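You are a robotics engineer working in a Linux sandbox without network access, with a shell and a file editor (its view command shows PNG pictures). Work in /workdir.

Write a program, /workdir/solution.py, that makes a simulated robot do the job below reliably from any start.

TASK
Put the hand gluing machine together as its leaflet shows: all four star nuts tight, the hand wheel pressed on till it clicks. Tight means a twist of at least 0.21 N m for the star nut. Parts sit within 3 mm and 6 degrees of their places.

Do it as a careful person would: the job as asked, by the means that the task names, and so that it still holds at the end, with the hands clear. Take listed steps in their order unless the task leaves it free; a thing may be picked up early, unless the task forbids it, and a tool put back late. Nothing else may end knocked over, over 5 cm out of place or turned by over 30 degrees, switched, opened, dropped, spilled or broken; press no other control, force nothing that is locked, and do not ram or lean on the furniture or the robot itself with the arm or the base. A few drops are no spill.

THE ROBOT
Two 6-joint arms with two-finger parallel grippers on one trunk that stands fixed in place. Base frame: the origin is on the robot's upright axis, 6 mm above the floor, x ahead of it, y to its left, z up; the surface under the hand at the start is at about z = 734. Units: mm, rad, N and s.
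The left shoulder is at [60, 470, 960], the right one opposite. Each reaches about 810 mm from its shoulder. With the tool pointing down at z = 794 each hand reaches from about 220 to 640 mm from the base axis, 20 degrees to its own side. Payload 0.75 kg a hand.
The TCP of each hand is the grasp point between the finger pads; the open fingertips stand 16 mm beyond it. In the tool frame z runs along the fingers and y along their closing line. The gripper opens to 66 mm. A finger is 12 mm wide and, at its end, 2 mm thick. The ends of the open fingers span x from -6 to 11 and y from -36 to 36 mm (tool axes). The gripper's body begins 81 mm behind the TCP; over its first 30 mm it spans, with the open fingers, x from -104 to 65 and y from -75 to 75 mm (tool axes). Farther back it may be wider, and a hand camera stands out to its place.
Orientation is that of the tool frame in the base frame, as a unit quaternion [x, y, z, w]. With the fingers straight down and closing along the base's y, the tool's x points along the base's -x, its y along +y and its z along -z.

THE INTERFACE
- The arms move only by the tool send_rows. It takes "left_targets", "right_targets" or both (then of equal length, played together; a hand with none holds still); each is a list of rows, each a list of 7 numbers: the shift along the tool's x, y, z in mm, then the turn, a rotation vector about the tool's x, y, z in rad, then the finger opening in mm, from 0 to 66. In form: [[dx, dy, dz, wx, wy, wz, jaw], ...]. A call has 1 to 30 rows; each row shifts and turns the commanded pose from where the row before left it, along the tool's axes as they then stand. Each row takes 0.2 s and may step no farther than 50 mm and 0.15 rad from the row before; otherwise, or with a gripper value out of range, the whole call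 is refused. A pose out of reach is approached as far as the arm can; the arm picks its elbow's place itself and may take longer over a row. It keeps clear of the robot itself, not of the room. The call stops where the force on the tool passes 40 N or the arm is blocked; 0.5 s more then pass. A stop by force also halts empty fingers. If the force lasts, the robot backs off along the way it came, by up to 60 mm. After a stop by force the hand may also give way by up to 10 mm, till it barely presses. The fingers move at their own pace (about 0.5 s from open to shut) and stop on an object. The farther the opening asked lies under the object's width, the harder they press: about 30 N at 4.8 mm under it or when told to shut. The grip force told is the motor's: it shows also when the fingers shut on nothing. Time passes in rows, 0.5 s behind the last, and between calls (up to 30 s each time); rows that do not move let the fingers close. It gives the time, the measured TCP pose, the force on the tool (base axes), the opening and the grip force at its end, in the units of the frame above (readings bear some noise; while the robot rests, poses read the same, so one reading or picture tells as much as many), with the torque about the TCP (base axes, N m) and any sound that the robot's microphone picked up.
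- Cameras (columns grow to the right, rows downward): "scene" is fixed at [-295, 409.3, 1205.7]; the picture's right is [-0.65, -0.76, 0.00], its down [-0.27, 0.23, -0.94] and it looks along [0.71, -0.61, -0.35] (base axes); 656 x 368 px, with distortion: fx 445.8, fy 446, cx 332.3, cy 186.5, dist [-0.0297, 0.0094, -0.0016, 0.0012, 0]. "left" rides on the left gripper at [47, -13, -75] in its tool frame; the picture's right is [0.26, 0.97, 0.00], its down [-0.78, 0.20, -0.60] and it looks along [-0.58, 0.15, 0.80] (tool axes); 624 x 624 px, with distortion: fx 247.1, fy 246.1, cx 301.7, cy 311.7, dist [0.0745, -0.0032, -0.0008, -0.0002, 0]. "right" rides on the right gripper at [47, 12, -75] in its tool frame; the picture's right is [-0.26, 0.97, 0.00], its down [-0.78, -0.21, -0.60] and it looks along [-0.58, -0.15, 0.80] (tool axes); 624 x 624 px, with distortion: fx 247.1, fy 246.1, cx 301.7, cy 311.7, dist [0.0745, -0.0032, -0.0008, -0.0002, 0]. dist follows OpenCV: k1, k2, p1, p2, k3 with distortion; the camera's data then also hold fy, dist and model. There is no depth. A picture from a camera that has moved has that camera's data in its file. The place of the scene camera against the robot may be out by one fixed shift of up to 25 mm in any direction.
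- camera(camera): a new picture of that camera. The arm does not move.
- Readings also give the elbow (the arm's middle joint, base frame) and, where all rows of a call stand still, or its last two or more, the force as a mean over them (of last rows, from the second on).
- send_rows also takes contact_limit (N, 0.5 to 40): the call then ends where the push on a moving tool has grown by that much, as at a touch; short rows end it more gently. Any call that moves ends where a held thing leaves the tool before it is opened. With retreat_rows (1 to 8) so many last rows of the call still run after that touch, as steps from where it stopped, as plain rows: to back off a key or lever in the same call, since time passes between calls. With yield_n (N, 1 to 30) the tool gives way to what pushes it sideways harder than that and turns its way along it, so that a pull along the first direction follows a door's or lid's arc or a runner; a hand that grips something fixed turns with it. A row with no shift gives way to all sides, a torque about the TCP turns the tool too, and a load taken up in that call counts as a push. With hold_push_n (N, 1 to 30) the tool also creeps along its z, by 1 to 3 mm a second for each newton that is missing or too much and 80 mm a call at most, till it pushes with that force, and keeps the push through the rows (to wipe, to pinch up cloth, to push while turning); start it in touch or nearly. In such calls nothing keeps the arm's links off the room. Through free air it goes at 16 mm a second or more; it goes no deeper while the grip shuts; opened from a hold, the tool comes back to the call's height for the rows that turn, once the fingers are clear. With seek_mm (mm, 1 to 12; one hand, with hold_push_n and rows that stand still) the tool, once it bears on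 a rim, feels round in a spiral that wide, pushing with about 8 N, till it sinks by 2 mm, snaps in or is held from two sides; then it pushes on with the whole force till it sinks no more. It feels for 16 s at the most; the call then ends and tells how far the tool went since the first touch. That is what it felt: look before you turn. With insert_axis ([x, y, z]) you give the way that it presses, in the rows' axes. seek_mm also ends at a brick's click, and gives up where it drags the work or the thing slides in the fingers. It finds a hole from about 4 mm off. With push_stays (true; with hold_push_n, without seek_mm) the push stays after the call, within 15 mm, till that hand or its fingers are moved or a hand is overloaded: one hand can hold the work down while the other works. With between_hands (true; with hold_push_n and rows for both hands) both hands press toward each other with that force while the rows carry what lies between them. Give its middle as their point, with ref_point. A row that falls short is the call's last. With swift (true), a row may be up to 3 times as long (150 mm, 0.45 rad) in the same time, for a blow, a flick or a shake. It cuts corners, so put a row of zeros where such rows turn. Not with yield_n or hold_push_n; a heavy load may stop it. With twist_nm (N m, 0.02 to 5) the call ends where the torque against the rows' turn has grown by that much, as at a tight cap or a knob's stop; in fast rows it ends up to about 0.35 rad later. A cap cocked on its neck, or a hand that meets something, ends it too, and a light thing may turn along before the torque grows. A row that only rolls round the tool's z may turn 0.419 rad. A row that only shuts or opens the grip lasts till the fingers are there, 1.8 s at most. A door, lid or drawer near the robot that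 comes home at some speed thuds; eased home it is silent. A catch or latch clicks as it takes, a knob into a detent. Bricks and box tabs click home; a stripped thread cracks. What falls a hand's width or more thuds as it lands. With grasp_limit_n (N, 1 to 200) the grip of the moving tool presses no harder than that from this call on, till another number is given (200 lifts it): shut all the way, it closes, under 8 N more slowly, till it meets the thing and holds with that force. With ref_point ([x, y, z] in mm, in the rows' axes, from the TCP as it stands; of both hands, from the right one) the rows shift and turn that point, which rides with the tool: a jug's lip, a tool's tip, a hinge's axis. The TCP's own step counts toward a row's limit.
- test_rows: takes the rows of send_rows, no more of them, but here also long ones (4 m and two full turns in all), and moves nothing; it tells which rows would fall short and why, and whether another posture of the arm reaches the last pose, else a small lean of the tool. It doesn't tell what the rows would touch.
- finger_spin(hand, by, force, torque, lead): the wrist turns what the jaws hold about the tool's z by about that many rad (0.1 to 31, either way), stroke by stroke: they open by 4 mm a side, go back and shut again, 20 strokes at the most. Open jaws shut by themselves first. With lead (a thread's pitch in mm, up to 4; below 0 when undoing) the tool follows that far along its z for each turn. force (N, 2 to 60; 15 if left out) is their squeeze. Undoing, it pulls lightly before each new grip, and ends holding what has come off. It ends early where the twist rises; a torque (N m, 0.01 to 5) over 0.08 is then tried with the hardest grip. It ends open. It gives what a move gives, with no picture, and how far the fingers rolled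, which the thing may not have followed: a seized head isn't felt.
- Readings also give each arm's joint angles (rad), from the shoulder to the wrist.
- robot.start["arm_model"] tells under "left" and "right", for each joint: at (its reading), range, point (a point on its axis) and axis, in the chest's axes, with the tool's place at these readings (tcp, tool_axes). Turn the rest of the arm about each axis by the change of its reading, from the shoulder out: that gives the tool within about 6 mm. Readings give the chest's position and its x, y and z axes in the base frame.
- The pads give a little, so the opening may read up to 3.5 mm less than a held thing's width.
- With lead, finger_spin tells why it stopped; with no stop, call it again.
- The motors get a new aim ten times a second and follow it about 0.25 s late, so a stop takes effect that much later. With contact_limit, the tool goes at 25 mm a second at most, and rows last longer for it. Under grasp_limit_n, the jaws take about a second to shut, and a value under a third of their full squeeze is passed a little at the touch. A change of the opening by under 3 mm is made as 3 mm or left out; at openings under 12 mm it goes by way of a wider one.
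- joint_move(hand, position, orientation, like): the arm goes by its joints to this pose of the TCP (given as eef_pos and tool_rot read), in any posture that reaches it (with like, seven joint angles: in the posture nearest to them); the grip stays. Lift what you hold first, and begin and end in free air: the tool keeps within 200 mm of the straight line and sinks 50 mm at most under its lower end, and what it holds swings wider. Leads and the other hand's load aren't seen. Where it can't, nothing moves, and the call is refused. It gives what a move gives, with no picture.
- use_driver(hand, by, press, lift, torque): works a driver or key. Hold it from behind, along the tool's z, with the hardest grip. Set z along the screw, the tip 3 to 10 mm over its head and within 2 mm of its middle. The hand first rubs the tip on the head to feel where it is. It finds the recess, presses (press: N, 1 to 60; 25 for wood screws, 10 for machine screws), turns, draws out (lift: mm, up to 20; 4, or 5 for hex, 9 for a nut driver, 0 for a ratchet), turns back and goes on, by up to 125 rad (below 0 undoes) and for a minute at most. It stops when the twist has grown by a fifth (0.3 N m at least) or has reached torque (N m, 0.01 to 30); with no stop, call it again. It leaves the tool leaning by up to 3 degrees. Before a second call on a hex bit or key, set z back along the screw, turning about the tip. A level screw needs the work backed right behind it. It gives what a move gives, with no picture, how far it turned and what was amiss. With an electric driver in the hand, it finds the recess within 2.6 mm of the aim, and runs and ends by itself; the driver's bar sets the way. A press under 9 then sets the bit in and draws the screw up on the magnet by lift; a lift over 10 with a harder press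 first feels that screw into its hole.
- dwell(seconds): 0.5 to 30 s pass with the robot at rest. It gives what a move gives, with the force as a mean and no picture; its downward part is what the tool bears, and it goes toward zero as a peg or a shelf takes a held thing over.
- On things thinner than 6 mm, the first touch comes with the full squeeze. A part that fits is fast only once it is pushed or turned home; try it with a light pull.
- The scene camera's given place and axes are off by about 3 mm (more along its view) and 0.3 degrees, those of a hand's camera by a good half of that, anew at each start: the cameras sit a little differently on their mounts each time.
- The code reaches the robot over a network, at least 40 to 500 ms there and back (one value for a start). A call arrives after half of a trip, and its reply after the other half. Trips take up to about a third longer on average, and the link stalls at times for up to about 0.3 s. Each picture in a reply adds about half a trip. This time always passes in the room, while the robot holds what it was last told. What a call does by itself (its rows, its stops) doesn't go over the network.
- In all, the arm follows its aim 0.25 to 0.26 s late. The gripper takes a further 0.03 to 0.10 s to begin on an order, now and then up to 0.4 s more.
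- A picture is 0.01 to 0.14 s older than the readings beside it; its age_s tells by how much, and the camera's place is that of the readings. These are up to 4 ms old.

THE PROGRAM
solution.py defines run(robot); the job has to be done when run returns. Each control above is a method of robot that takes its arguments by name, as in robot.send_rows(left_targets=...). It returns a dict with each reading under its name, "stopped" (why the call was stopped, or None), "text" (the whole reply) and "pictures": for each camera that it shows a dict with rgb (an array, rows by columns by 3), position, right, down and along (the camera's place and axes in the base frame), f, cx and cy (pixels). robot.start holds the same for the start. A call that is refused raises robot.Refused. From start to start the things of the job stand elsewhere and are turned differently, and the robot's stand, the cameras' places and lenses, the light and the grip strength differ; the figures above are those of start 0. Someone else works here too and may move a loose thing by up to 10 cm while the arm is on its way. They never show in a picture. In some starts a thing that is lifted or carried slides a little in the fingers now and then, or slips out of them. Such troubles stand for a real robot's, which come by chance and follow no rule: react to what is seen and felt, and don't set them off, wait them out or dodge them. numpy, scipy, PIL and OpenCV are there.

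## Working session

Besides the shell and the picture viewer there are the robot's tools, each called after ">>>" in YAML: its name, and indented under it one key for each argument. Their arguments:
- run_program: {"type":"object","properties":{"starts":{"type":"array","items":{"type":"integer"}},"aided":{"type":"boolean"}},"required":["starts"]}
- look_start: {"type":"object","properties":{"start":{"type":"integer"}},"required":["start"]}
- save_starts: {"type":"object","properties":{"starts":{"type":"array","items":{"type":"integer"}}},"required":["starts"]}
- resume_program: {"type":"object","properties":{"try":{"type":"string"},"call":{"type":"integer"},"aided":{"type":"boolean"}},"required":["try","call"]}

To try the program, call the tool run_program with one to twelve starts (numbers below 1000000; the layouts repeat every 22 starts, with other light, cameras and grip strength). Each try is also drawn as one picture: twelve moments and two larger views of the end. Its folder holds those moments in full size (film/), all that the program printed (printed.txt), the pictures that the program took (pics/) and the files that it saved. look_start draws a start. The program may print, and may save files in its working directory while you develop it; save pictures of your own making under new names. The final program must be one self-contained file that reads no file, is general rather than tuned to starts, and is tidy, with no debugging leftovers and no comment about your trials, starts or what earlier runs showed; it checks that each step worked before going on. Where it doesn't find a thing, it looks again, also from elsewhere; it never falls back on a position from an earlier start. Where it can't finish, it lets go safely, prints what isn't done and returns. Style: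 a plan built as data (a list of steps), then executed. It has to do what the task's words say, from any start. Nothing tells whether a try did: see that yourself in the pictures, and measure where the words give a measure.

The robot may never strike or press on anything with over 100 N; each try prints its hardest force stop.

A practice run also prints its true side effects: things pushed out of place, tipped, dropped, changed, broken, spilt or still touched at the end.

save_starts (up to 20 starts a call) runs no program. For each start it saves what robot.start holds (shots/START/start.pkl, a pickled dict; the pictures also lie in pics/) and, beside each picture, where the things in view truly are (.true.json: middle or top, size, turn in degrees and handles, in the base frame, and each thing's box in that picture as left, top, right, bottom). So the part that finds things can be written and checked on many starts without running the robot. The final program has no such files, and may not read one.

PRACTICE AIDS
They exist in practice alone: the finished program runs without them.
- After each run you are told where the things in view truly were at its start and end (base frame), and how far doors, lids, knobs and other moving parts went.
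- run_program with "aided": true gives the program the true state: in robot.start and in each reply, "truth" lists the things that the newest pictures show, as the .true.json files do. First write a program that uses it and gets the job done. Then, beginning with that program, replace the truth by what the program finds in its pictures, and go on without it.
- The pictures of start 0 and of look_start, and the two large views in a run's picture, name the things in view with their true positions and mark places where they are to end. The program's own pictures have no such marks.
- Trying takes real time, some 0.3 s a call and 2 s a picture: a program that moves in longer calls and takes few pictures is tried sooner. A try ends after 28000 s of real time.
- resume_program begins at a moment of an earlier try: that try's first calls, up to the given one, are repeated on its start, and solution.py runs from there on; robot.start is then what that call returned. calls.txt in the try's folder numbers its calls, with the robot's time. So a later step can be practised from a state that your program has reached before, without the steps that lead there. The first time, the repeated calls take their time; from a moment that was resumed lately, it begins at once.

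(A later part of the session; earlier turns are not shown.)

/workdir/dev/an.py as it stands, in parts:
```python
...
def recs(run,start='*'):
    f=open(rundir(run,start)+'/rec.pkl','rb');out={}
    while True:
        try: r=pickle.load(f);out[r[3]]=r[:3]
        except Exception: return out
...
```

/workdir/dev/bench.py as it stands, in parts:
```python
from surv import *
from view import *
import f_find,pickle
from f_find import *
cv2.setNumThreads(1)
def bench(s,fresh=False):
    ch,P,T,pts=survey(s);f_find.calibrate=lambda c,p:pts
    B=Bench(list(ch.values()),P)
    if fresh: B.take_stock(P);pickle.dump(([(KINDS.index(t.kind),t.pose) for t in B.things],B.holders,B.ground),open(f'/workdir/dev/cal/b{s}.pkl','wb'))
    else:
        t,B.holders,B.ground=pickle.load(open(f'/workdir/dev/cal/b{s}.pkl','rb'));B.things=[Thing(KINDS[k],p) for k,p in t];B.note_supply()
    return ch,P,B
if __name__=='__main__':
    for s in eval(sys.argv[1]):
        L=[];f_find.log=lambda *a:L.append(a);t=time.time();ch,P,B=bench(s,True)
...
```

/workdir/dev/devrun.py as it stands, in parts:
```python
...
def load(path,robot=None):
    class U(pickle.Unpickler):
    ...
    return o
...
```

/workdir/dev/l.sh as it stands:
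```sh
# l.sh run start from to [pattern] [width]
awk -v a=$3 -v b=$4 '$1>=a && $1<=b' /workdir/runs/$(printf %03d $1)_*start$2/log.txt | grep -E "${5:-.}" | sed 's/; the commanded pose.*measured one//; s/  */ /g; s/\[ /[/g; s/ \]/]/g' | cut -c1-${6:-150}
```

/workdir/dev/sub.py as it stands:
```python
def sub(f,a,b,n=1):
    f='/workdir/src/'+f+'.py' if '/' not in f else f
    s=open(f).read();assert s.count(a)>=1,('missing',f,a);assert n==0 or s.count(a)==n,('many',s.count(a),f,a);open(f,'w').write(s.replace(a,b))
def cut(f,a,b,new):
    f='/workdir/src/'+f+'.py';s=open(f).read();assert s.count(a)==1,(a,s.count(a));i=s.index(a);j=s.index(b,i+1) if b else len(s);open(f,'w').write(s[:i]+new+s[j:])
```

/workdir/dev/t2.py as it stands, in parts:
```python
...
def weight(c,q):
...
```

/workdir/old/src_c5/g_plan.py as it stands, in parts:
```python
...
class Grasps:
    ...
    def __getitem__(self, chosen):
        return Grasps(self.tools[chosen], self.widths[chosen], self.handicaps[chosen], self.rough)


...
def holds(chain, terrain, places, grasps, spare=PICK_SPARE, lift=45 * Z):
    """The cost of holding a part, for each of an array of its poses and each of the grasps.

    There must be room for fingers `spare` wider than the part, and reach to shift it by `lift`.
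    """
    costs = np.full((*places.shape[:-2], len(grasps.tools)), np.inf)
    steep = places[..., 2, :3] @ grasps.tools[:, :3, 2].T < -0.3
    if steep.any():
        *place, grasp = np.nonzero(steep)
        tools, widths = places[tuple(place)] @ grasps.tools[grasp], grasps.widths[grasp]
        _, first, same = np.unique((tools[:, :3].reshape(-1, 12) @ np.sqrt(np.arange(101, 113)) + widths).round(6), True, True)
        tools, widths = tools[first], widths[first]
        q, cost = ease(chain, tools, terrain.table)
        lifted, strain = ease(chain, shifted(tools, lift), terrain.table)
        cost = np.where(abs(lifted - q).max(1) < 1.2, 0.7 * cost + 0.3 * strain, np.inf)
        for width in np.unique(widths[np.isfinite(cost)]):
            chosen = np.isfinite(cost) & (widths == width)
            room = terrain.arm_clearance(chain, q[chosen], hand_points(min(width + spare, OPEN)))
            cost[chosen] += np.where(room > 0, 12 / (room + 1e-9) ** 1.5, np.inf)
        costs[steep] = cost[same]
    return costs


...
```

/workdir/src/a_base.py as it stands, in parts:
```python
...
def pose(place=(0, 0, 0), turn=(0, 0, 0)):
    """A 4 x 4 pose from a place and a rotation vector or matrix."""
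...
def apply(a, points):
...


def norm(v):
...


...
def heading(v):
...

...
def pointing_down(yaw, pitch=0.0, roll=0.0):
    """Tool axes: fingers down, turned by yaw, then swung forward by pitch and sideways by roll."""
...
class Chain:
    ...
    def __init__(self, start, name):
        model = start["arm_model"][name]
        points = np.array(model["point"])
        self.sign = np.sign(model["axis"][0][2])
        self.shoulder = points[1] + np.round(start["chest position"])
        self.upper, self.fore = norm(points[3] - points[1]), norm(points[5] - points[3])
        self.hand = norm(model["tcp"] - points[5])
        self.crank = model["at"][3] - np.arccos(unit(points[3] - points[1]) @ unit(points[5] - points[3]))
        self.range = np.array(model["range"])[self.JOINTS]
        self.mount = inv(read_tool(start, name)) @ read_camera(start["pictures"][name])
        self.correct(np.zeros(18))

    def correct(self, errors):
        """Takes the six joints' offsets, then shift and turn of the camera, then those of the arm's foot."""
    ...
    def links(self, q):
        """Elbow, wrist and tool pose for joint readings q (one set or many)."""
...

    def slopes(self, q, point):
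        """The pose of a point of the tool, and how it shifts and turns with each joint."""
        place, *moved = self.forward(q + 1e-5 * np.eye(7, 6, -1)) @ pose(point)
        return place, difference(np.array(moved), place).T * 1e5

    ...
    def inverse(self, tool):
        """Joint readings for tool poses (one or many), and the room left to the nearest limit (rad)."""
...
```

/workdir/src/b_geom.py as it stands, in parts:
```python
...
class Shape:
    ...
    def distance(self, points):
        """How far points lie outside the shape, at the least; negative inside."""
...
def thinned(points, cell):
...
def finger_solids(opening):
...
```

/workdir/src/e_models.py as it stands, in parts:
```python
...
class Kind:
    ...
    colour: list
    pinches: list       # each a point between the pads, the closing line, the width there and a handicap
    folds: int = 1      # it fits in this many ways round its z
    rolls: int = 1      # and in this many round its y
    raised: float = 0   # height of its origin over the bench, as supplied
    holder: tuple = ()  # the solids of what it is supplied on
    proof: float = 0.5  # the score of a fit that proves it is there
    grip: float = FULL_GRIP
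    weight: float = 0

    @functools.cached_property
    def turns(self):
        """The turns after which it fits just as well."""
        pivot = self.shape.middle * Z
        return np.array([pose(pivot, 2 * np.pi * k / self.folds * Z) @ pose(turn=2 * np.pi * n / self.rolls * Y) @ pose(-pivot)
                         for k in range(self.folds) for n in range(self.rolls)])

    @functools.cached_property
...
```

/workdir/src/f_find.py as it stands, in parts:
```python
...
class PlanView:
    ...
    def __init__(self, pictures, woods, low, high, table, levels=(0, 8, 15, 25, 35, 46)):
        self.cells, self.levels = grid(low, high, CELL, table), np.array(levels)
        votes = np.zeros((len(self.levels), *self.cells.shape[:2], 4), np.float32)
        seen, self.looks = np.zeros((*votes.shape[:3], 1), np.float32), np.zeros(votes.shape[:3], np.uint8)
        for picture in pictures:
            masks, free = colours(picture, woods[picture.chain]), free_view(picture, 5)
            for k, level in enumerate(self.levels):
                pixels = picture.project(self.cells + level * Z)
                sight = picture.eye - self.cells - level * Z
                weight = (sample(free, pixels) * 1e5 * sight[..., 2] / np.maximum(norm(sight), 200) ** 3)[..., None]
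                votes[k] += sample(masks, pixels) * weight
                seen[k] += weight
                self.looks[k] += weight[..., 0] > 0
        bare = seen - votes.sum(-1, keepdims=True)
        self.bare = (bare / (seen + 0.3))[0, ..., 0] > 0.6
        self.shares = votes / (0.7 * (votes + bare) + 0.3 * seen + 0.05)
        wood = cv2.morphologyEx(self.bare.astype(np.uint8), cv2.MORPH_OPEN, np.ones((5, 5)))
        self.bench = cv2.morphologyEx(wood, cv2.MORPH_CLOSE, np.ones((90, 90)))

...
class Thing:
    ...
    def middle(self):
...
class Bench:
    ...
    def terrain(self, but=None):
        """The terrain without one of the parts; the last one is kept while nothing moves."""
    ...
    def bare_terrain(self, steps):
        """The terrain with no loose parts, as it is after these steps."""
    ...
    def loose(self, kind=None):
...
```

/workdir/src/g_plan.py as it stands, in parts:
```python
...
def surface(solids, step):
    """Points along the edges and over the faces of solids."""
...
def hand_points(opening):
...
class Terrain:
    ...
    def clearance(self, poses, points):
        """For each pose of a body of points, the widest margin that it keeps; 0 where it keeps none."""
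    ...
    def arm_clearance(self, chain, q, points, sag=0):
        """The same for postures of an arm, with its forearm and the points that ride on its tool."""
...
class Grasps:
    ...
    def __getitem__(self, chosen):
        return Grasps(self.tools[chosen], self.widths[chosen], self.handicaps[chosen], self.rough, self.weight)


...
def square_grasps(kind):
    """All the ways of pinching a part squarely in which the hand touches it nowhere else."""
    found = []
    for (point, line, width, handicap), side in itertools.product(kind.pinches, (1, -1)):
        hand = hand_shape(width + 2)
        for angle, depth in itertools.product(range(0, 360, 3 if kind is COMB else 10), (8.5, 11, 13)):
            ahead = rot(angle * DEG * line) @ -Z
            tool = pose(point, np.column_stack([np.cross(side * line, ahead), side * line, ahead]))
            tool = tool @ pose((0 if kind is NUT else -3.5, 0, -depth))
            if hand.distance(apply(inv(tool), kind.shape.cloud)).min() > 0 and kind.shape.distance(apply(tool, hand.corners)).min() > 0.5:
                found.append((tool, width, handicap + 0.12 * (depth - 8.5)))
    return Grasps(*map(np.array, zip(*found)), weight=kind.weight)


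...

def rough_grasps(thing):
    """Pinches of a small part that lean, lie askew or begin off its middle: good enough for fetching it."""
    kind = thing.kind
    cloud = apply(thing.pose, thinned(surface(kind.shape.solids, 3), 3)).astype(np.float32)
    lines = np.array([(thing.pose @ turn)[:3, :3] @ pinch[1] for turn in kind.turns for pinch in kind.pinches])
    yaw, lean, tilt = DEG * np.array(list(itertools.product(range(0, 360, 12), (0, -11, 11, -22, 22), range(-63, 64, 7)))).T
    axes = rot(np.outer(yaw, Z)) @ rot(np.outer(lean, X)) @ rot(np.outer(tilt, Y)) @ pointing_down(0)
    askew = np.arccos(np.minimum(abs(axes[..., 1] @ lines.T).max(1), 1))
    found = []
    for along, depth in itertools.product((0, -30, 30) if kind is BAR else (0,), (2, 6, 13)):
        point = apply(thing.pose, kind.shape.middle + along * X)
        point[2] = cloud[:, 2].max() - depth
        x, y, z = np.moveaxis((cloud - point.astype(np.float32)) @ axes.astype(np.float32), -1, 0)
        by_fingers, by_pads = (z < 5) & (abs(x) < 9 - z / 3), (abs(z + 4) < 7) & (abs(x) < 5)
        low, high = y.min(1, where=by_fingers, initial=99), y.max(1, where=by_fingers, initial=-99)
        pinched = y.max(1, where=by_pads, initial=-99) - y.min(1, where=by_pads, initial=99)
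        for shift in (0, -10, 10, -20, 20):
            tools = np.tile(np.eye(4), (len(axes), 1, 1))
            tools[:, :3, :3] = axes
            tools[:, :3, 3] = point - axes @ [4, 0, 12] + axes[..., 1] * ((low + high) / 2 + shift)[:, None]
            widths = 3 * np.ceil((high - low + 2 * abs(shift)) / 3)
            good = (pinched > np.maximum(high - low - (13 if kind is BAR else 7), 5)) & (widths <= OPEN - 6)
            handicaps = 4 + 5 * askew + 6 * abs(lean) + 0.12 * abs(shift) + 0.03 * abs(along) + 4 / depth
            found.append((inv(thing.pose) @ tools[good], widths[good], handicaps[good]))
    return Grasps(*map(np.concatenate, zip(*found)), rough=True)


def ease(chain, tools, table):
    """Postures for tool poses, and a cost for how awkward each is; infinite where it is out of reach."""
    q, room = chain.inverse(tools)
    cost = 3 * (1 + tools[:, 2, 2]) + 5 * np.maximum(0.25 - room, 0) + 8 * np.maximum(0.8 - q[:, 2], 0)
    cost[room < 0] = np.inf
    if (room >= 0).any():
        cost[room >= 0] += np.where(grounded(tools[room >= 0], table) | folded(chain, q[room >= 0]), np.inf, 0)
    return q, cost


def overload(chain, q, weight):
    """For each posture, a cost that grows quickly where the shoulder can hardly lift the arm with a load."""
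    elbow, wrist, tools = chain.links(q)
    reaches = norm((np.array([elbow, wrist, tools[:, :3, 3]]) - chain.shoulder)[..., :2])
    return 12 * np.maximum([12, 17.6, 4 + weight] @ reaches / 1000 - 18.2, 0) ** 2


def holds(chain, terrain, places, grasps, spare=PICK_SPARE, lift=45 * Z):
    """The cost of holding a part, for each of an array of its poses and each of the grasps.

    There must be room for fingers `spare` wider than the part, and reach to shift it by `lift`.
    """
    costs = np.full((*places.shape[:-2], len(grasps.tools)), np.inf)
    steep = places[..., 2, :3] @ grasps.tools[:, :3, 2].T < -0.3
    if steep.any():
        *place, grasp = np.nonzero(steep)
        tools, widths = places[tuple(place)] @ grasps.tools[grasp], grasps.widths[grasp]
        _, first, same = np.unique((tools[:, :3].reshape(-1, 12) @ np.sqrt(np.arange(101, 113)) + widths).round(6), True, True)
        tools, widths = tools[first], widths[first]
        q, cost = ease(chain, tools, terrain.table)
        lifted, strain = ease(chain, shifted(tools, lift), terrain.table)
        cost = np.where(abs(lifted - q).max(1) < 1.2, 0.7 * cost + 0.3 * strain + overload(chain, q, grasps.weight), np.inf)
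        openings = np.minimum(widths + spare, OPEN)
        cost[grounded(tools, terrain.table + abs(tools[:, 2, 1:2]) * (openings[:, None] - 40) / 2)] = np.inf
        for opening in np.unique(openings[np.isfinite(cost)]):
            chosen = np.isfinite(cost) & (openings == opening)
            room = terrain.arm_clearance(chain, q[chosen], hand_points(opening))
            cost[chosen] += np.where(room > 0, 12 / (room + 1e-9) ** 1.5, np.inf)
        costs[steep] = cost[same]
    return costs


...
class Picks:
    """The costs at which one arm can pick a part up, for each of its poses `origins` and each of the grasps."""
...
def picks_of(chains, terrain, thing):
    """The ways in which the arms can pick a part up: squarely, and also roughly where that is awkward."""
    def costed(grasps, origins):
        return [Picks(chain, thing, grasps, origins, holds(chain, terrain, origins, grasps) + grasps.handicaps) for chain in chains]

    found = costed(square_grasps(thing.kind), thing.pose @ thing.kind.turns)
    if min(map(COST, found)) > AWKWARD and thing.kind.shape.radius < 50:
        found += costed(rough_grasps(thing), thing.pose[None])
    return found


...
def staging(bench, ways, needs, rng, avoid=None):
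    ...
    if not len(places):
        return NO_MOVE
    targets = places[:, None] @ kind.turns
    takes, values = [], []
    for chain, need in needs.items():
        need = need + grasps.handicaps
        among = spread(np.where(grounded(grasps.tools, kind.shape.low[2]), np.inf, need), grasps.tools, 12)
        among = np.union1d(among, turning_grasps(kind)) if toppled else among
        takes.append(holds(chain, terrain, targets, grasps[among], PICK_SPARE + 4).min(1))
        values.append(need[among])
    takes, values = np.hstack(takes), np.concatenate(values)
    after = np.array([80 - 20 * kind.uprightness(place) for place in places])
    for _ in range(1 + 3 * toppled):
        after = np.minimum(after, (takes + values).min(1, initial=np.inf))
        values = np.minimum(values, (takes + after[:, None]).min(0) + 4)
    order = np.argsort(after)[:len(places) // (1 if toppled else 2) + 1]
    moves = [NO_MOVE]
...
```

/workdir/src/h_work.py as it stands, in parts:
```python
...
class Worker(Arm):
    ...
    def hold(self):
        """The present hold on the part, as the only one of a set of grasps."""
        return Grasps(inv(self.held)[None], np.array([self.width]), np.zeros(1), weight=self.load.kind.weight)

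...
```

View /tmp/a.png

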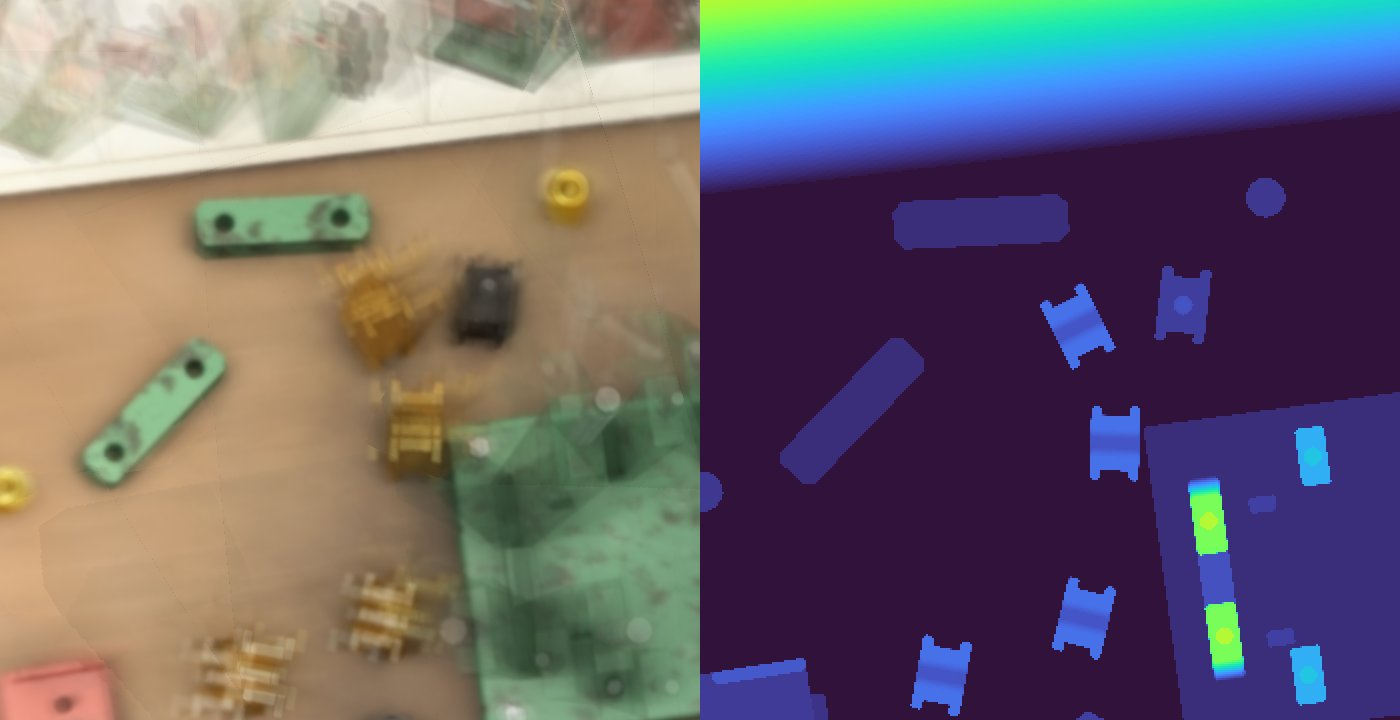

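```bash
cd /workdir/dev && for s in 15 16 17 3 4 0 14 19 20 12; do bash l.sh 24 $s 0 9999 "MOVE|STOP|SEARCH|gripped|TROUBLE|in hand" 130 | awk -v s=$s '/MOVE/{p=/rough/} p{print s":",$0}'; done; bash l.sh 24 14 0 9999 "MOVE|DRIVE|STOP|SEARCH|gripped|TROUBLE|measure" 130 | grep -B4 -A7 -m1 "TROUBLE"; cat > t29.py <<'E'
# list rough options: layout kind arm
from bench import *
from i_job import *
s=int(sys.argv[1]);ch,P,B=bench(s);K=globals()[sys.argv[2]];c=ch[sys.argv[3]]
t=sorted(B.loose(K),key=lambda t:-t.middle[0])[int(sys.argv[4]) if len(sys.argv)>4 else 0];T=B.bare_terrain(PLAN[:6]);print(t.middle,heading(t.pose[:3,0])/DEG)
for along in ((-25,25) if K is BAR else (0,)):
  p=apply(t.pose,along*X);p[2]=B.table+(7 if K is BAR else 12)
  for yaw in range(0,360,6):
    tl=np.array([pose(p,pointing_down(yaw*DEG,a*DEG))@pose((-4,0,-13)) for a in range(-63,64,3)])
    q,cost=ease(c,tl,B.table);ok=np.isfinite(cost)
    if ok.any():
        r=T.arm_clearance(c,q[ok],hand_points(60 if K is BAR else 30))
        if r.max()>0:print(along,yaw,'askew %.0f'%((yaw-heading(t.pose[:3,0])/DEG+90)%180-90),' '.join('%d:%d'%x for x in zip(np.arange(-63,64,3)[ok],r) if x[1]))
E
OMP_NUM_THREADS=1 python t29.py 21 BAR right
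```

```text
15:  124 MOVE trough between its locators right cost 2.9 drop 0 [28.5 18.8 41.4 15.7 -15.7 89.] t 207.1
15:  135 gripped 2.6 2.6 [0.3 0.2 0.5 0.5 -0.6 -0.1]
15:  137 in hand [-0.3 -0. -0.5 0.8 -0. -0.2] 0.79 
15:  140 in hand [0.5 0.3 0.6 -0.1 0.5 -0.] 0.78 
15:  144 in hand [-0.5 -0.5 -0.5 0.6 -0.3 0.1] 0.83 
15:  228 MOVE bearing block None right cost 10.6 drop 0 rough [-11.6 -1.8 39.9 69.2 8.5 -152.2] t 344.0
15:  240 gripped 22.9 30.0 [-0.2 0.3 0.2 0.2 -0.1 0.]
15:  242 in hand [1.1 0.2 0.1 11.1 0.7 -9.6] 0.82 WIDE 0.30
15:  245 in hand [-0.3 -0.1 0.3 0. -0.1 0.1] 0.84 
15:  363 MOVE pressure pad None right cost 11.4 drop 0 rough [-9.1 -4.9 26.4 -4.5 -5.9 -76.1] t 533.6
15:  373 gripped 34.9 60.0 [0.1 -0.6 0.9 -0.2 -0.2 0.1]
15:  375 in hand [-4.5 -0.3 -0.6 -0.6 -1. -10.3] 0.85 WIDE 0.44
15:  378 in hand [-0. -0. 0.2 -0.1 0.7 -0.1] 0.86 
16:  122 MOVE trough None right cost 10.1 drop 0 [0.5 68.5 38.5 31.3 0. 177.3] t 205.7
16:  131 gripped 2.4 2.6 [0.1 -0.7 0.2 0.1 0.5 0.]
16:  133 in hand [-1.3 0.1 1. 0.2 -0.8 -0.3] 0.78 
16:  136 in hand [-0. -0.1 0. 0.3 -0.3 -0.] 0.82 
16:  143 MOVE trough between its locators right cost 2.9 drop 0 [28.5 -20.4 39.2 -15.7 -15.7 -89.] t 235.9
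16:  153 gripped 2.4 2.6 [-0.9 0.8 -0.3 0.4 0.1 0.1]
16:  155 in hand [0.2 -0.1 -0.1 -0.3 0.4 0.1] 0.81 
16:  159 in hand [0.3 0.1 0.6 -0.3 0.1 0.2] 0.86 
16:  163 in hand [-0.1 0. -0.1 -0.2 -0.3 0.2] 0.86 
16:  563 MOVE bridge bar None left cost 13.0 drop 0 rough [-8.6 4. 16.4 -33.8 12.5 136.] t 793.2
16:  570 gripped 21.3 48.0 [0.2 0.1 0.2 -0. 0.2 -0.3]
16:  572 in hand [0.9 5.4 1. -32.1 7. 29.9] 0.76 WIDE 0.12
16:  575 in hand [0.2 -0.1 -0. 0.3 -1.3 0.3] 0.75 
16:  582 TROUBLE the bridge bar is not where it was
16:  599 SEARCH bridge bar [465.3 129.4 760.2] [466.2 129.2 745.8] [0. -0. -10.] 0.85 0.64
17:  137 MOVE trough between its locators right cost 4.0 drop 0 [28.5 20.4 39.2 15.7 -15.7 89.] t 286.2
17:  144 gripped 2.5 2.6 [0. -0.6 -0.5 0.2 -0.1 0.2]
17:  146 in hand [0.5 0.2 -0.6 0.1 0.3 -1.] 0.75 
17:  149 in hand [0.4 -0.3 0.7 0.5 0.5 0.1] 0.83 
17:  153 in hand [-0.4 -0.4 -0.4 0.5 -0.1 0.1] 0.83 
17:  447 MOVE bridge bar None left cost 16.7 drop 0 rough [25.4 10.9 18.3 -7. 12.8 57.7] t 178.8
17:  463 gripped 0.0 51.0 [2.2 0.6 -6.4 -0.1 -0.2 0.2]
17:  463 TROUBLE the bridge bar was missed by the fingers
17:  480 SEARCH bridge bar [587.9 74.8 740.1] [578.7 62.1 740.6] [0. 0.2 -10.] 0.84 0.65
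17:  480 MOVE bridge bar None left cost 11.4 drop 0 rough [-10.1 1.6 -5.8 -17.1 -144.1 -6.8] t 853.6
17:  489 gripped 21.2 30.0 [0.7 -0.7 0. -0.1 -0. -0.1]
17:  490 STOP stopped in row 6 (left hand): the held thing left the tool [0.5, -0.5, 0.0] 0.0 [579. 74.3 783.6]
17:  490 TROUBLE the left arm was stopped: stopped in row 6 (left hand): the held thing left the tool
17:  508 SEARCH bridge bar [579.9 67.9 755.7] [581.9 66.1 740.6] [0. -0.1 -10.] 0.82 0.63
3:  174 MOVE trough between its locators right cost 2.9 drop 0 [28.5 20.4 39.2 15.7 -15.7 89.] t 285.9
3:  184 gripped 2.2 2.6 [0.7 1. 0. -0.5 -0.1 0.2]
3:  186 in hand [0. 0.3 0.3 0.7 0.2 -0.] 0.78 
3:  190 in hand [0.8 -0.3 0. -0.3 1. -0.2] 0.76 
3:  194 in hand [-1.6 -0.3 -0.3 0.6 -1.7 1.2] 0.80 
3:  482 MOVE pressure pad None right cost 12.5 drop 0 rough [1. 5. 32.6 -39.5 -28.4 -103.3] t 781.5
3:  492 gripped 30.0 42.0 [-0.4 0.5 0.5 -0.1 0.2 -0.1]
3:  494 in hand [-3.1 2.4 3.2 10.6 -0.4 11.1] 0.76 WIDE 0.30
3:  498 in hand [-0. -0. -0.1 0. -0.4 -0.] 0.77 
4:  139 MOVE trough between its locators right cost 2.9 drop 0 [28.5 -20.4 39.2 -15.7 -15.7 -89.] t 256.6
4:  147 gripped 2.4 2.6 [-0.3 0.4 -0.1 -0. -0.1 0.]
4:  149 in hand [-0.2 -0.1 -0.9 -0.3 0. 0.3] 0.75 
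4:  153 in hand [-0.3 0.2 0.3 -0.4 -0.5 -0.1] 0.81 
4:  157 in hand [0.3 -0. -0. -0.2 0.2 0.4] 0.80 
4:  257 MOVE bearing block None right cost 10.0 drop 0 rough [-6.4 -0.4 39. 3.9 -48.7 8.8] t 442.9
4:  265 gripped 22.8 27.0 [0.1 0.3 0.5 0.3 0.2 0.1]
4:  267 in hand [-1.5 -0.8 2. -6.6 -0.1 -5.8] 0.74 WIDE 0.57
4:  270 in hand [-0.1 0. 0.3 -0. -0.1 0.1] 0.70 
4:  433 MOVE rubber spring None right cost 12.5 drop 0 rough [6.5 -19. 21.9 2. -13.9 16.] t 685.7
4:  446 gripped 15.6 60.0 [-0.2 0.8 -1. -0.4 0.4 -0.2]
4:  448 in hand [-1.7 -0.4 -0.7 -0. -0.7 0.] 0.76 
4:  451 in hand [-0.1 -0. 0.3 0.1 -0.3 -0.] 0.73 
0:  107 MOVE trough between its locators right cost 3.0 drop 0 [28.5 20.4 39.2 15.7 -15.7 89.] t 190.2
0:  114 gripped 2.5 2.6 [-0.8 -0.1 -0.8 0.1 -0.1 -0.1]
0:  116 in hand [0. 0.6 0.4 0.4 -0. 0.] 0.82 
0:  120 in hand [0.4 -0.3 -0.2 -0.1 0.8 -0.1] 0.79 
0:  124 in hand [-0.4 -0.8 -0.6 1. -0.2 -0.2] 0.79 
14:  112 MOVE trough between its locators right cost 3.2 drop 0 [28.5 -20.4 39.2 -15.7 -15.7 -89.] t 222.3
14:  123 gripped 2.5 2.6 [-0. 0.1 1. 0. 0.1 0.2]
14:  125 in hand [-0.2 0.1 0. -0.5 -0.5 0.3] 0.85 
14:  128 in hand [-0.1 0.1 -0. -0.2 -0.2 0.] 0.90 
14:  132 in hand [0.2 -0. 0. -0.1 0.2 0.1] 0.88 
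19:  130 MOVE trough between its locators right cost 3.0 drop 0 [28.5 -18.8 41.4 -15.7 -15.7 -89.] t 240.2
19:  138 gripped 2.3 2.6 [-0.4 -0.8 0.1 0.1 0.1 0.4]
19:  140 in hand [-0.3 0.2 0.3 -0.5 -0.7 0.2] 0.87 
19:  143 in hand [1.2 0.2 -1. 0.1 2.5 0.3] 0.83 
19:  147 in hand [-1.3 -0. 1.1 -0.4 -2.7 -0.1] 0.87 
19:  169 TROUBLE the trough does not sit right
19:  171 MOVE trough between its locators right cost 3.8 drop 0 [28.5 -18.8 41.4 -15.7 -15.7 -89.] t 303.8
19:  179 gripped 2.3 2.6 [-0.3 -0.1 0.3 -0.1 0.1 -0.]
19:  181 in hand [-0.4 0.3 -0.4 -0.7 -0.4 0.2] 0.86 
19:  184 in hand [1.4 0.1 -1. 0.3 2.8 0.2] 0.83 
19:  188 in hand [-1.3 -0.1 1.2 -0.5 -2.9 -0.1] 0.87 
20:  143 MOVE trough between its locators right cost 2.9 drop 0 [28.5 -20.4 39.2 -15.7 -15.7 -89.] t 266.1
20:  151 gripped 2.4 2.6 [-0.4 -0.4 0.2 0. 0.1 -0.]
20:  153 in hand [0.1 0.2 -0.2 -0.3 0.1 0.4] 0.87 
20:  156 in hand [-0.2 0.1 0.1 -0.3 -0.4 0.] 0.85 
20:  160 in hand [-0. -0. -0. -0. -0.1 0.1] 0.85 
12:  152 MOVE trough between its locators right cost 2.9 drop 0 [28.5 -20.4 39.2 -15.7 -15.7 -89.] t 269.6
12:  161 gripped 2.5 2.6 [0.4 -0.7 -0.1 -0. 0.3 0.]
12:  163 in hand [-0.2 0.3 -0. -0.6 -0.3 0.2] 0.83 
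12:  166 in hand [0.2 0.1 0.1 -0.2 0.3 0.] 0.85 
12:  170 in hand [-0.1 0. -0.1 -0.1 -0.2 0.1] 0.87 
 669 MOVE star nut tight on the rear right stud right cost 0.7 drop 8.6 [0. 0. 22.5 -0. -0. -90.] t 1183.3
 673 measure star nut [-0.4 -0.2 0. -0.1 0. -0.8] 0.82
 675 measure star nut [0. 0.1 0.1 -0.1 0.1 0.4] 0.82
 680 gripped 0.0 29 [-1.8 0.9 -11.5 -0.1 -0.4 0.1]
 680 TROUBLE the star nut was missed by the fingers
 696 SEARCH star nut [246.6 -410. 757.8] [241. -418.4 757.5] [0. -0. 10.] 0.84 0.66
 696 MOVE star nut tight on the rear right stud right cost 0.8 drop 8.6 [0. 1.5 22.4 -7.9 7.9 89.8] t 1226.6
 699 measure star nut [0.1 0.3 0. 0. 0. -0.2] 0.82
 701 measure star nut [-0. -0.1 0.1 0. 0.1 -0.1] 0.82
 712 gripped 9.4 29 [2.2 -1.3 -11.3 0.8 0.1 0.2]
 712 TROUBLE the star nut was missed by the fingers
 713 STOP stopped in row 3 (right hand): the held thing left the tool [1.0, 1.0, -0.5] 0.0 [239.2 -419.8 794.]
[ 668.6 -121.   755.1] 92.68212669384454
-25 6 askew -87 33:20
-25 12 askew -81 33:20
-25 18 askew -75 30:20 33:20
-25 24 askew -69 30:13 33:13
-25 30 askew -63 30:13 33:13
-25 36 askew -57 30:8 33:8
-25 42 askew -51 30:8 33:8
-25 48 askew -45 33:5
-25 174 askew 81 -42:13 -39:13
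-25 180 askew 87 -42:20 -39:20 -36:20 -33:20
-25 186 askew -87 -42:20 -39:20 -36:20 -33:20 -30:20
-25 192 askew -81 -42:5 -39:8 -36:13 -33:20 -30:20
-25 198 askew -75 -42:3 -39:5 -36:5 -33:5 -30:5
-25 228 askew -45 -33:2 -30:3
25 192 askew -81 -42:13
25 198 askew -75 -42:13 -39:13
25 204 askew -69 -42:13 -39:13 -36:13
25 228 askew -45 -39:3
25 234 askew -39 -42:3
```

```bash
cd /workdir/dev && bash l.sh 24 14 673 713 ">|settle" 250 | awk 'NR<12 || NR>26' ; bash l.sh 24 14 713 760 "MOVE|gripped"; cat > x.py <<'E'
from bench import *
from i_job import *
ch,P,B=bench(1);K=SPRING;c=ch['left']
t=sorted(B.loose(K),key=lambda t:-t.middle[0])[0];T=B.bare_terrain(PLAN[:6]);print(apply(inv(B.frame),t.middle))
obs=[(FRAME,B.frame),*B.walls]
for op in (24,29):
  F=surface(finger_solids(op),2.5);F=F[F[:,2]>-20];res=[]
  for lean in (0,-8,8,-16,16,-24,24):
   for z in (3,5,7,9,11,12.5):
    tl=[];par=[]
    for yaw in range(0,360,4):
     for a in range(-63,64,3):
      R=rot(yaw*DEG*Z)@rot(lean*DEG*X)@rot(a*DEG*Y)@pointing_down(0);tips=np.array([[-.5,0,16],[9.5,0,16]])@R.T
      p=t.middle*[1,1,0]-R@[4.5,0,12]*[1,1,0]+(B.table+z-tips[:,2].min())*Z;tl.append(pose(p,R));par.append((yaw,a))
    tl=np.array(tl);par=np.array(par);q,room=c.inverse(tl);ok=room>0
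    H=hand_points(op);r=T.arm_clearance(c,q[ok],H[H[:,2]<-15]);best=None
    for tool,rr,pp in zip(tl[ok][r>0],r[r>0],par[ok][r>0]):
        d=min(FRAME.distance(apply(inv(B.frame)@tool,F)).min(),apply(tool,F)[:,2].min()-B.table)
        if best is None or min(d,rr)>best[0]:best=(min(d,rr),d,rr,pp)
    if best and best[0]>0:print(op,'lean',lean,'z',z,'%.1f finger %.1f arm %d'%best[:3],best[3])
E
OMP_NUM_THREADS=1 python x.py
```

```text
 674 > 4 [-0.1 0.4 0.5 1.7 -1.5 4.9] F [1.1 0.4 3.2] w 46.4 
 675 settle [0.1 -0.3 -0.3 -3. 2.6 2.2]
 676 > 4 [-0.3 0.2 12. 1.9 -2.1 -1.5] F [-0.7 0.3 3.] w 46.4 ["right hand out of reach, approached as far as the arm can: row 2 (row 2: the arm would meet the robot's body; short by 5.0 mm and 0.0 rad)"]
 676 settle [0.4 -0.2 -12.1 -2.4 2. 1.4]
 677 > 1 [0.1 0.3 11.6 1.6 -4.6 -1.6] F [1.2 0.2 3.2] w 46.4 ["right hand out of reach, approached as far as the arm can: row 1 (row 1: the arm would meet the robot's body; short by 10.0 mm and 0.0 rad)"]
 677 settle [0.4 -0.2 -12. -2.3 1.9 1.4]
 678 > 1 [-1.2 0.1 11.5 0.2 1.4 -2.1] F [-1.4 -0.3 1.1] w 46.4 
 678 settle [1.6 -0.1 -11.9 -0.9 -4.2 1.9]
 679 > 1 [-1.5 -0.1 11. -0.8 3.8 -1.5] F [-2.7 0.3 2.] w 46.4 
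 681 > 1 [-3.8 -1.7 6.3 -5.7 17.9 -1.6] F [-0.3 -0.1 -5.8] w 0.0 
 683 > 5 [2.9 0.5 10.6 0.3 -7.8 0.5] F [-0.1 0. -4.8] w 11.2 
 704 > 1 [-1.6 0.1 10.8 1.2 2.5 3.] F [-2.6 -1. 0.5] w 47.2 
 704 settle [1.9 0. -12.6 7.6 -11.1 -3.3]
 705 > 1 [-1.1 -0.7 10.7 -6. 5.1 -5.7] F [-3.6 -1.2 0.8] w 47.2 
 705 settle [1.4 0.9 -12.5 15.8 -13.8 5.6]
 706 > 1 [-0.5 -0.5 10.9 0.3 3.4 -5.1] F [-4.3 -0.2 1.9] w 47.2 
 706 settle [0.8 0.7 -12.7 14.7 -13. 6.3]
 707 > 1 [0.9 0. 10.8 0.9 -3.7 1.] F [-1.5 -2.2 2.] w 47.2 
 708 > 5 [4.3 1.3 12.8 -2.5 -3.2 2.4] F [1.2 0.8 3.7] w 47.2 
 708 settle [-4.2 -1.2 -12.9 2.5 3.1 -2.6]
 709 > 1 [0.6 0.8 11.3 4.8 -3.9 2.] F [1.3 1.3 0.2] w 47.2 
 709 settle [-0.3 -0.7 -11.9 3.5 -4.3 -2.3]
 710 > 1 [-0.5 0.4 11.2 3.8 0.6 0.7] F [2. 0.5 2.7] w 47.2 
 710 settle [0.9 -0.3 -11.6 4.1 -7.3 -1.]
 711 > 1 [-0.4 -1. 11.2 -4. -0.4 -1.1] F [1.5 -0.9 -0.3] w 47.2 
 729 MOVE star nut tight on the rear right stud right cost 0.9 drop 8.6 [0. 2.9 22. -15.7 15.7 89.] t 1279.1
 736 gripped 28.8 29 [-0.2 0.7 0.7 -0.2 0.4 -0.1]
[93.3 91.   8.1]
24 lean 0 z 11 1.2 finger 1.2 arm 3 [308 -54]
24 lean 0 z 12.5 2.1 finger 2.1 arm 5 [128  54]
24 lean -8 z 9 1.4 finger 1.4 arm 2 [316 -51]
24 lean -8 z 11 2.5 finger 2.5 arm 5 [316 -54]
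24 lean -8 z 12.5 3.7 finger 3.7 arm 5 [316 -54]
24 lean 8 z 9 1.3 finger 1.3 arm 3 [136  48]
24 lean 8 z 11 2.3 finger 2.3 arm 8 [132  51]
24 lean 8 z 12.5 3.7 finger 3.7 arm 5 [136  51]
24 lean -16 z 5 0.2 finger 0.2 arm 3 [320 -51]
24 lean -16 z 7 1.6 finger 1.6 arm 3 [320 -48]
24 lean -16 z 9 2.6 finger 2.6 arm 3 [320 -51]
24 lean -16 z 11 3.7 finger 3.7 arm 13 [296 -45]
24 lean -16 z 12.5 5.2 finger 5.2 arm 20 [296 -45]
24 lean 16 z 7 1.5 finger 1.5 arm 3 [140  45]
24 lean 16 z 9 2.5 finger 2.5 arm 5 [140  51]
24 lean 16 z 11 4.0 finger 4.0 arm 5 [140  51]
24 lean 16 z 12.5 5.2 finger 5.2 arm 8 [112  63]
24 lean -24 z 7 1.3 finger 1.3 arm 5 [316 -33]
24 lean -24 z 9 3.3 finger 3.3 arm 5 [  0 -15]
24 lean -24 z 11 5.3 finger 5.3 arm 13 [308 -60]
24 lean -24 z 12.5 6.8 finger 6.8 arm 13 [308 -60]
24 lean 24 z 7 1.3 finger 1.3 arm 8 [116  54]
24 lean 24 z 9 3.3 finger 3.3 arm 8 [136  54]
24 lean 24 z 11 5.3 finger 5.3 arm 13 [120  48]
24 lean 24 z 12.5 6.8 finger 6.8 arm 13 [120  48]
29 lean 0 z 11 0.4 finger 0.4 arm 13 [100  42]
29 lean 0 z 12.5 1.9 finger 1.9 arm 13 [100  42]
29 lean -8 z 9 0.7 finger 0.7 arm 2 [316 -51]
29 lean -8 z 11 2.4 finger 2.4 arm 8 [308 -51]
29 lean -8 z 12.5 3.9 finger 3.9 arm 8 [308 -51]
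29 lean 8 z 9 0.7 finger 0.7 arm 3 [136  51]
29 lean 8 z 11 2.4 finger 2.4 arm 8 [108  63]
29 lean 8 z 12.5 3.9 finger 3.9 arm 8 [108  63]
29 lean -16 z 5 0.1 finger 0.1 arm 3 [320 -51]
29 lean -16 z 7 0.9 finger 0.9 arm 3 [320 -45]
29 lean -16 z 9 2.4 finger 2.4 arm 13 [308 -45]
29 lean -16 z 11 4.4 finger 4.4 arm 13 [308 -45]
29 lean -16 z 12.5 5.9 finger 5.9 arm 13 [308 -45]
29 lean 16 z 7 1.0 finger 1.2 arm 1 [144  51]
29 lean 16 z 9 2.4 finger 2.4 arm 8 [112  63]
29 lean 16 z 11 4.4 finger 4.4 arm 8 [112  63]
29 lean 16 z 12.5 5.9 finger 5.9 arm 8 [112  63]
29 lean -24 z 7 0.3 finger 0.3 arm 3 [  0 -15]
29 lean -24 z 9 2.3 finger 2.3 arm 3 [  0 -15]
29 lean -24 z 11 4.3 finger 4.3 arm 5 [  0 -15]
29 lean -24 z 12.5 5.8 finger 5.8 arm 13 [296 -60]
29 lean 24 z 7 0.3 finger 0.3 arm 8 [116  54]
29 lean 24 z 9 2.3 finger 2.3 arm 8 [116  54]
29 lean 24 z 11 4.3 finger 4.3 arm 13 [116  54]
29 lean 24 z 12.5 5.8 finger 5.8 arm 13 [116  54]
```

```bash
cd /workdir/dev && cat > /tmp/e.py <<'E'
from sub import *
sub('f_find','1e5 * sight[..., 2] /','1e5 * abs(sight[..., 2]) /')
# weight as an argument
sub('g_plan','''    weight: float = 0
''','')
sub('g_plan','self.rough, self.weight)','self.rough)')
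sub('g_plan',', weight=kind.weight)',')')
sub('h_work',', weight=self.load.kind.weight)',')')
cut('g_plan','def overload(','def holds(','')
sub('g_plan','spare=PICK_SPARE, lift=45 * Z):','spare=PICK_SPARE, lift=45 * Z, weight=0):')
sub('g_plan','and reach to shift it by `lift`.','reach to shift it by `lift`, and strength for its weight.')
sub('g_plan','''0.7 * cost + 0.3 * strain + overload(chain, q, grasps.weight), np.inf)
''','''0.7 * cost + 0.3 * strain, np.inf)
        if weight:
            cost += 20 * np.maximum(chain.moment(q, weight) - chain.strength, 0) ** 2
''')
sub('g_plan','''        return [Picks(chain, thing, grasps, origins, holds(chain, terrain, origins, grasps) + grasps.handicaps) for chain in chains]''',
'''        return [Picks(chain, thing, grasps, origins, grasps.handicaps + holds(chain, terrain, origins, grasps, weight=thing.kind.weight))
                for chain in chains]''')
sub('g_plan','grasps[among], PICK_SPARE + 4).min(1))','grasps[among], PICK_SPARE + 4, weight=kind.weight).min(1))')
sub('a_base','''        self.correct(np.zeros(18))
''','''        self.strength = 17.3    # the moment that the shoulder is trusted to lift
        self.correct(np.zeros(18))
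''')
sub('a_base','''    def slopes(self''','''    def moment(self, q, weight):
        """About how hard the arm and a weight in its hand bear on the shoulder (N m)."""
        elbow, wrist, tool = self.links(q)
        return [12, 17.6, 4 + weight] @ norm((np.array([elbow, wrist, tool[..., :3, 3]]) - self.shoulder)[..., :2]) / 1000

    def slopes(self''')
cut('g_plan','def rough_grasps(','def ease(','''def rough_grasps(thing, terrain):
    """Pinches of a small part that lean, lie askew or begin off its middle: good enough for fetching it."""
    kind, flat = thing.kind, thing.kind is BAR
    cloud = apply(thing.pose, thinned(surface(kind.shape.solids, 3), 3)).astype(np.float32)
    lines = np.array([(thing.pose @ turn)[:3, :3] @ pinch[1] for turn in kind.turns for pinch in kind.pinches])
    angles = (range(0, 360, 6), [0], range(-63, 64, 3)) if flat else (range(0, 360, 10), range(-18, 19, 9), range(-63, 64, 7))
    yaw, lean, tilt = DEG * np.array(list(itertools.product(*angles))).T
    tools = np.tile(np.eye(4), (len(yaw), 1, 1))
    tools[:, :3, :3] = axes = rot(np.outer(yaw, Z)) @ rot(np.outer(lean, X)) @ rot(np.outer(tilt, Y)) @ pointing_down(0)
    askew = np.arccos(np.minimum(abs(axes[..., 1] @ lines.T).max(1), 1))
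    overhang = 4 * np.cos(tilt) + 5 * abs(np.sin(tilt))
    slides = {0: True}
    for shift in (-10, 10, -20, 20):
        tools[:, :3, 3] = shift * axes[..., 1] * [1, 1, 0] + 2 * Z
        slides[shift] = terrain.clearance(np.eye(4) + np.triu(tools, 1) * [0, 0, 0, 1], thinned(cloud, 8)) > 0
    found = []
    for along, depth in itertools.product((0, -25, 25), (6.5, 8)) if flat else itertools.product([0], (5, 7, 10, 17)):
        point = np.r_[apply(thing.pose, kind.shape.middle + along * X)[:2], cloud[:, 2].max() - depth] + np.outer(overhang, Z)
        x, y, z = np.moveaxis((cloud - point[:, None].astype(np.float32)) @ axes.astype(np.float32), -1, 0)
        by_fingers, by_pads = (z < 5) & (abs(x) < 9 - z / 3), (abs(z + 4) < 7) & (abs(x) < 5)
        low, high = y.min(1, where=by_fingers, initial=99), y.max(1, where=by_fingers, initial=-99)
        pinched = y.max(1, where=by_pads, initial=-99) - y.min(1, where=by_pads, initial=99)
        for shift, free in slides.items():
            tools[:, :3, 3] = point - axes @ [4, 0, 12] + axes[..., 1] * ((low + high) / 2 + shift)[:, None]
            widths = 3 * np.ceil((high - low + 2 * abs(shift)) / 3)
            good = free & (pinched > np.maximum(high - low - (16 if flat else 7), 5)) & (widths <= OPEN - 6)
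            handicaps = 3 + 5 * askew + 6 * abs(lean) + 0.12 * abs(shift) + 0.03 * abs(along) + 18 / depth
            found.append((inv(thing.pose) @ tools[good], widths[good], handicaps[good]))
    return Grasps(*map(np.concatenate, zip(*found)), rough=True)


''')
sub('g_plan','rough_grasps(thing), thing.pose','rough_grasps(thing, terrain), thing.pose')
E
PYTHONPATH=. python /tmp/e.py; OMP_NUM_THREADS=1 python t16.py "(1,12,13,15)" v & OMP_NUM_THREADS=1 python t16.py "(16,17,21,3,4,6)" v; wait
```

```text
   rough bar w 39.0 hc 7.7 line [-0.5 -0.9  0. ] z [ 0.5 -0.3 -0.8] mid [ 2.2 -2.9 14.5] room [20.]
16 19s(4) tro:10r>3r blo:5r spr:3l>1r bar:5r bar:12l~>2r
   rough spr w 21.0 hc 10.1 line [ 0.6  0.7 -0.3] z [ 0.3 -0.6 -0.7] mid [ 9.6  1.1 18.2] room [3.]
1 20s(5) blo:4l>3r rol:(rol)1r>10r>4rv6 blo:4l>2r pad:4l>3r spr:16l~>2r bar:2l>2r nut:2l/5l! com:11rv13
   rough bar w 36.0 hc 8.2 line [-0.5  0.9  0. ] z [-0.5 -0.3 -0.8] mid [ 1.6  1.  15.7] room [20.]
17 13s(4) pad:5r pad:5r bar:12l~>2r
12 14s(5) blo:5l blo:2l>2r rol:6r blo:3l>2r blo:3l>1r pad:4l>3r bar:2l>2r nut:1r/5l! nut:2l>1r/1r pla:5r
   rough bar w 33.0 hc 8.8 line [0.4 0.9 0. ] z [ 0.7 -0.4 -0.6] mid [-5.3 12.  32.9] room [8.]
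21 14s(4) rol:5r bar:7l>2r bar:15r~>2r
   rough pad w 9.0 hc 7.7 line [0.4 0.9 0. ] z [ 0.4 -0.2 -0.9] mid [ 9.8 -0.  22.9] room [2.]
   rough nut w 30.0 hc 5.7 line [-0.4  0.9 -0. ] z [-0.6 -0.3 -0.7] mid [ 0.4 -0.3 16. ] room [3.]
13 21s(5) blo:2l>2r rol:(rol)1r>14rv6 blo:6l blo:4l>2r pad:18r~>3r spr:2l>1r bar:6l>2r nut:2l/6l! nut:11l~>1r/1r com:9r>8rv10 pla:5l
   rough pad w 42.0 hc 5.7 line [ 0.9 -0.3  0. ] z [-0.2 -0.6 -0.7] mid [ 5.9 -0.  14.1] room [5.]
3 19s(5) blo:5l blo:5l>2r blo:4l>1r pad:4l>3r pad:12r~>3r spr:3l>2r spr:4l>1r bar:3l>2r bar:3l>2r nut:6r/1r
   rough blo w 30.0 hc 4.9 line [-0.2  1.   0. ] z [ 0.8  0.1 -0.6] mid [12.  -0.7 17.4] room [20.]
   rough pad w 30.0 hc 7.0 line [1.  0.2 0.2] z [ 0.2 -0.1 -1. ] mid [ 5.   4.3 19.9] room [8.]
15 18s(4) blo:6r blo:10r~>1r pad:5r>3r pad:11r~>3r bar:4l>2r bar:4l>2r
   rough blo w 27.0 hc 4.9 line [-0.2  1.  -0. ] z [ 0.7  0.1 -0.7] mid [11.3 -0.7 18.4] room [13.]
   rough spr w 39.0 hc 6.1 line [-0.5  0.9  0. ] z [ 0.2  0.1 -1. ] mid [ 4.6 10.  14.4] room [5.]
4 21s(5) blo:3l>2r blo:6r blo:4l>1r blo:10r~>1r spr:12r~>1r bar:3l>2r bar:5l>2r nut:1l>1r/1r
   rough pad w 9.0 hc 5.7 line [ 1. -0.  0.] z [-0.  -0.2 -1. ] mid [ 6.8 -0.  23.3] room [5.]
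6 17s(4) blo:3l>2r blo:4l>2r blo:4l>2r blo:4l>1r pad:6l pad:12r~>3r spr:5l spr:2l>1r bar:3l>2r nut:1r/6r!
```

```bash
cd /workdir/dev && cat > x.py <<'E'
from an import *
R=recs(24,14);print({k:v for k,v in R[676][2].items() if not k.startswith(('left','text','chest')) and k not in R[674][2]})
E
OMP_NUM_THREADS=1 python x.py; grep -c "out of reach" ../runs/02[234]*/log.txt | grep -v ":0"; grep -h "out of reach" ../runs/02[234]*/log.txt | sed 's/.*can: //; s/row [0-9]*//g' | cut -c1-60 | sort | uniq -c | sort -rn | head; ls *.py | tr '\n' ' '
```

```text
{'right hand out of reach, approached as far as the arm can': "row 2 (row 2: the arm would meet the robot's body; short by 5.0 mm and 0.0 rad)"}
../runs/022_start4/log.txt:6
../runs/024_start14/log.txt:2
../runs/024_start20/log.txt:2
      4  (: the arm would meet the robot's body; short by 5.0 mm and
      2  (: the arm would meet the robot's body; short by 10.0 mm an
      1  (: the arm would meet the robot's body; short by 4.0 mm and
      1  (: the arm would meet the robot's body; short by 13.0 mm an
      1  (: joint 5 at its end (1 is at the shoulder); short by 30.0
      1  (: joint 5 at its end (1 is at the shoulder); short by 3.0 
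an.py bench.py build.py cal2.py cam.py design.py det.py devrun.py e.py gt.py inh.py kfit.py lagfit.py lay.py lib0.py m.py m1.py m2.py m3.py mfit.py mont.py ortho.py plat.py rec.py sfm.py sheet.py stub.py sub.py surv.py t1.py t10.py t11.py t12.py t13.py t14.py t15.py t16.py t17.py t18.py t19.py t2.py t20.py t21.py t22.py t23.py t24.py t25.py t26.py t27.py t28.py t29.py t3.py t4.py t5.py t6.py t7.py t8.py t9.py tcal.py tcal2.py truths.py tservo.py view.py x.py 
```

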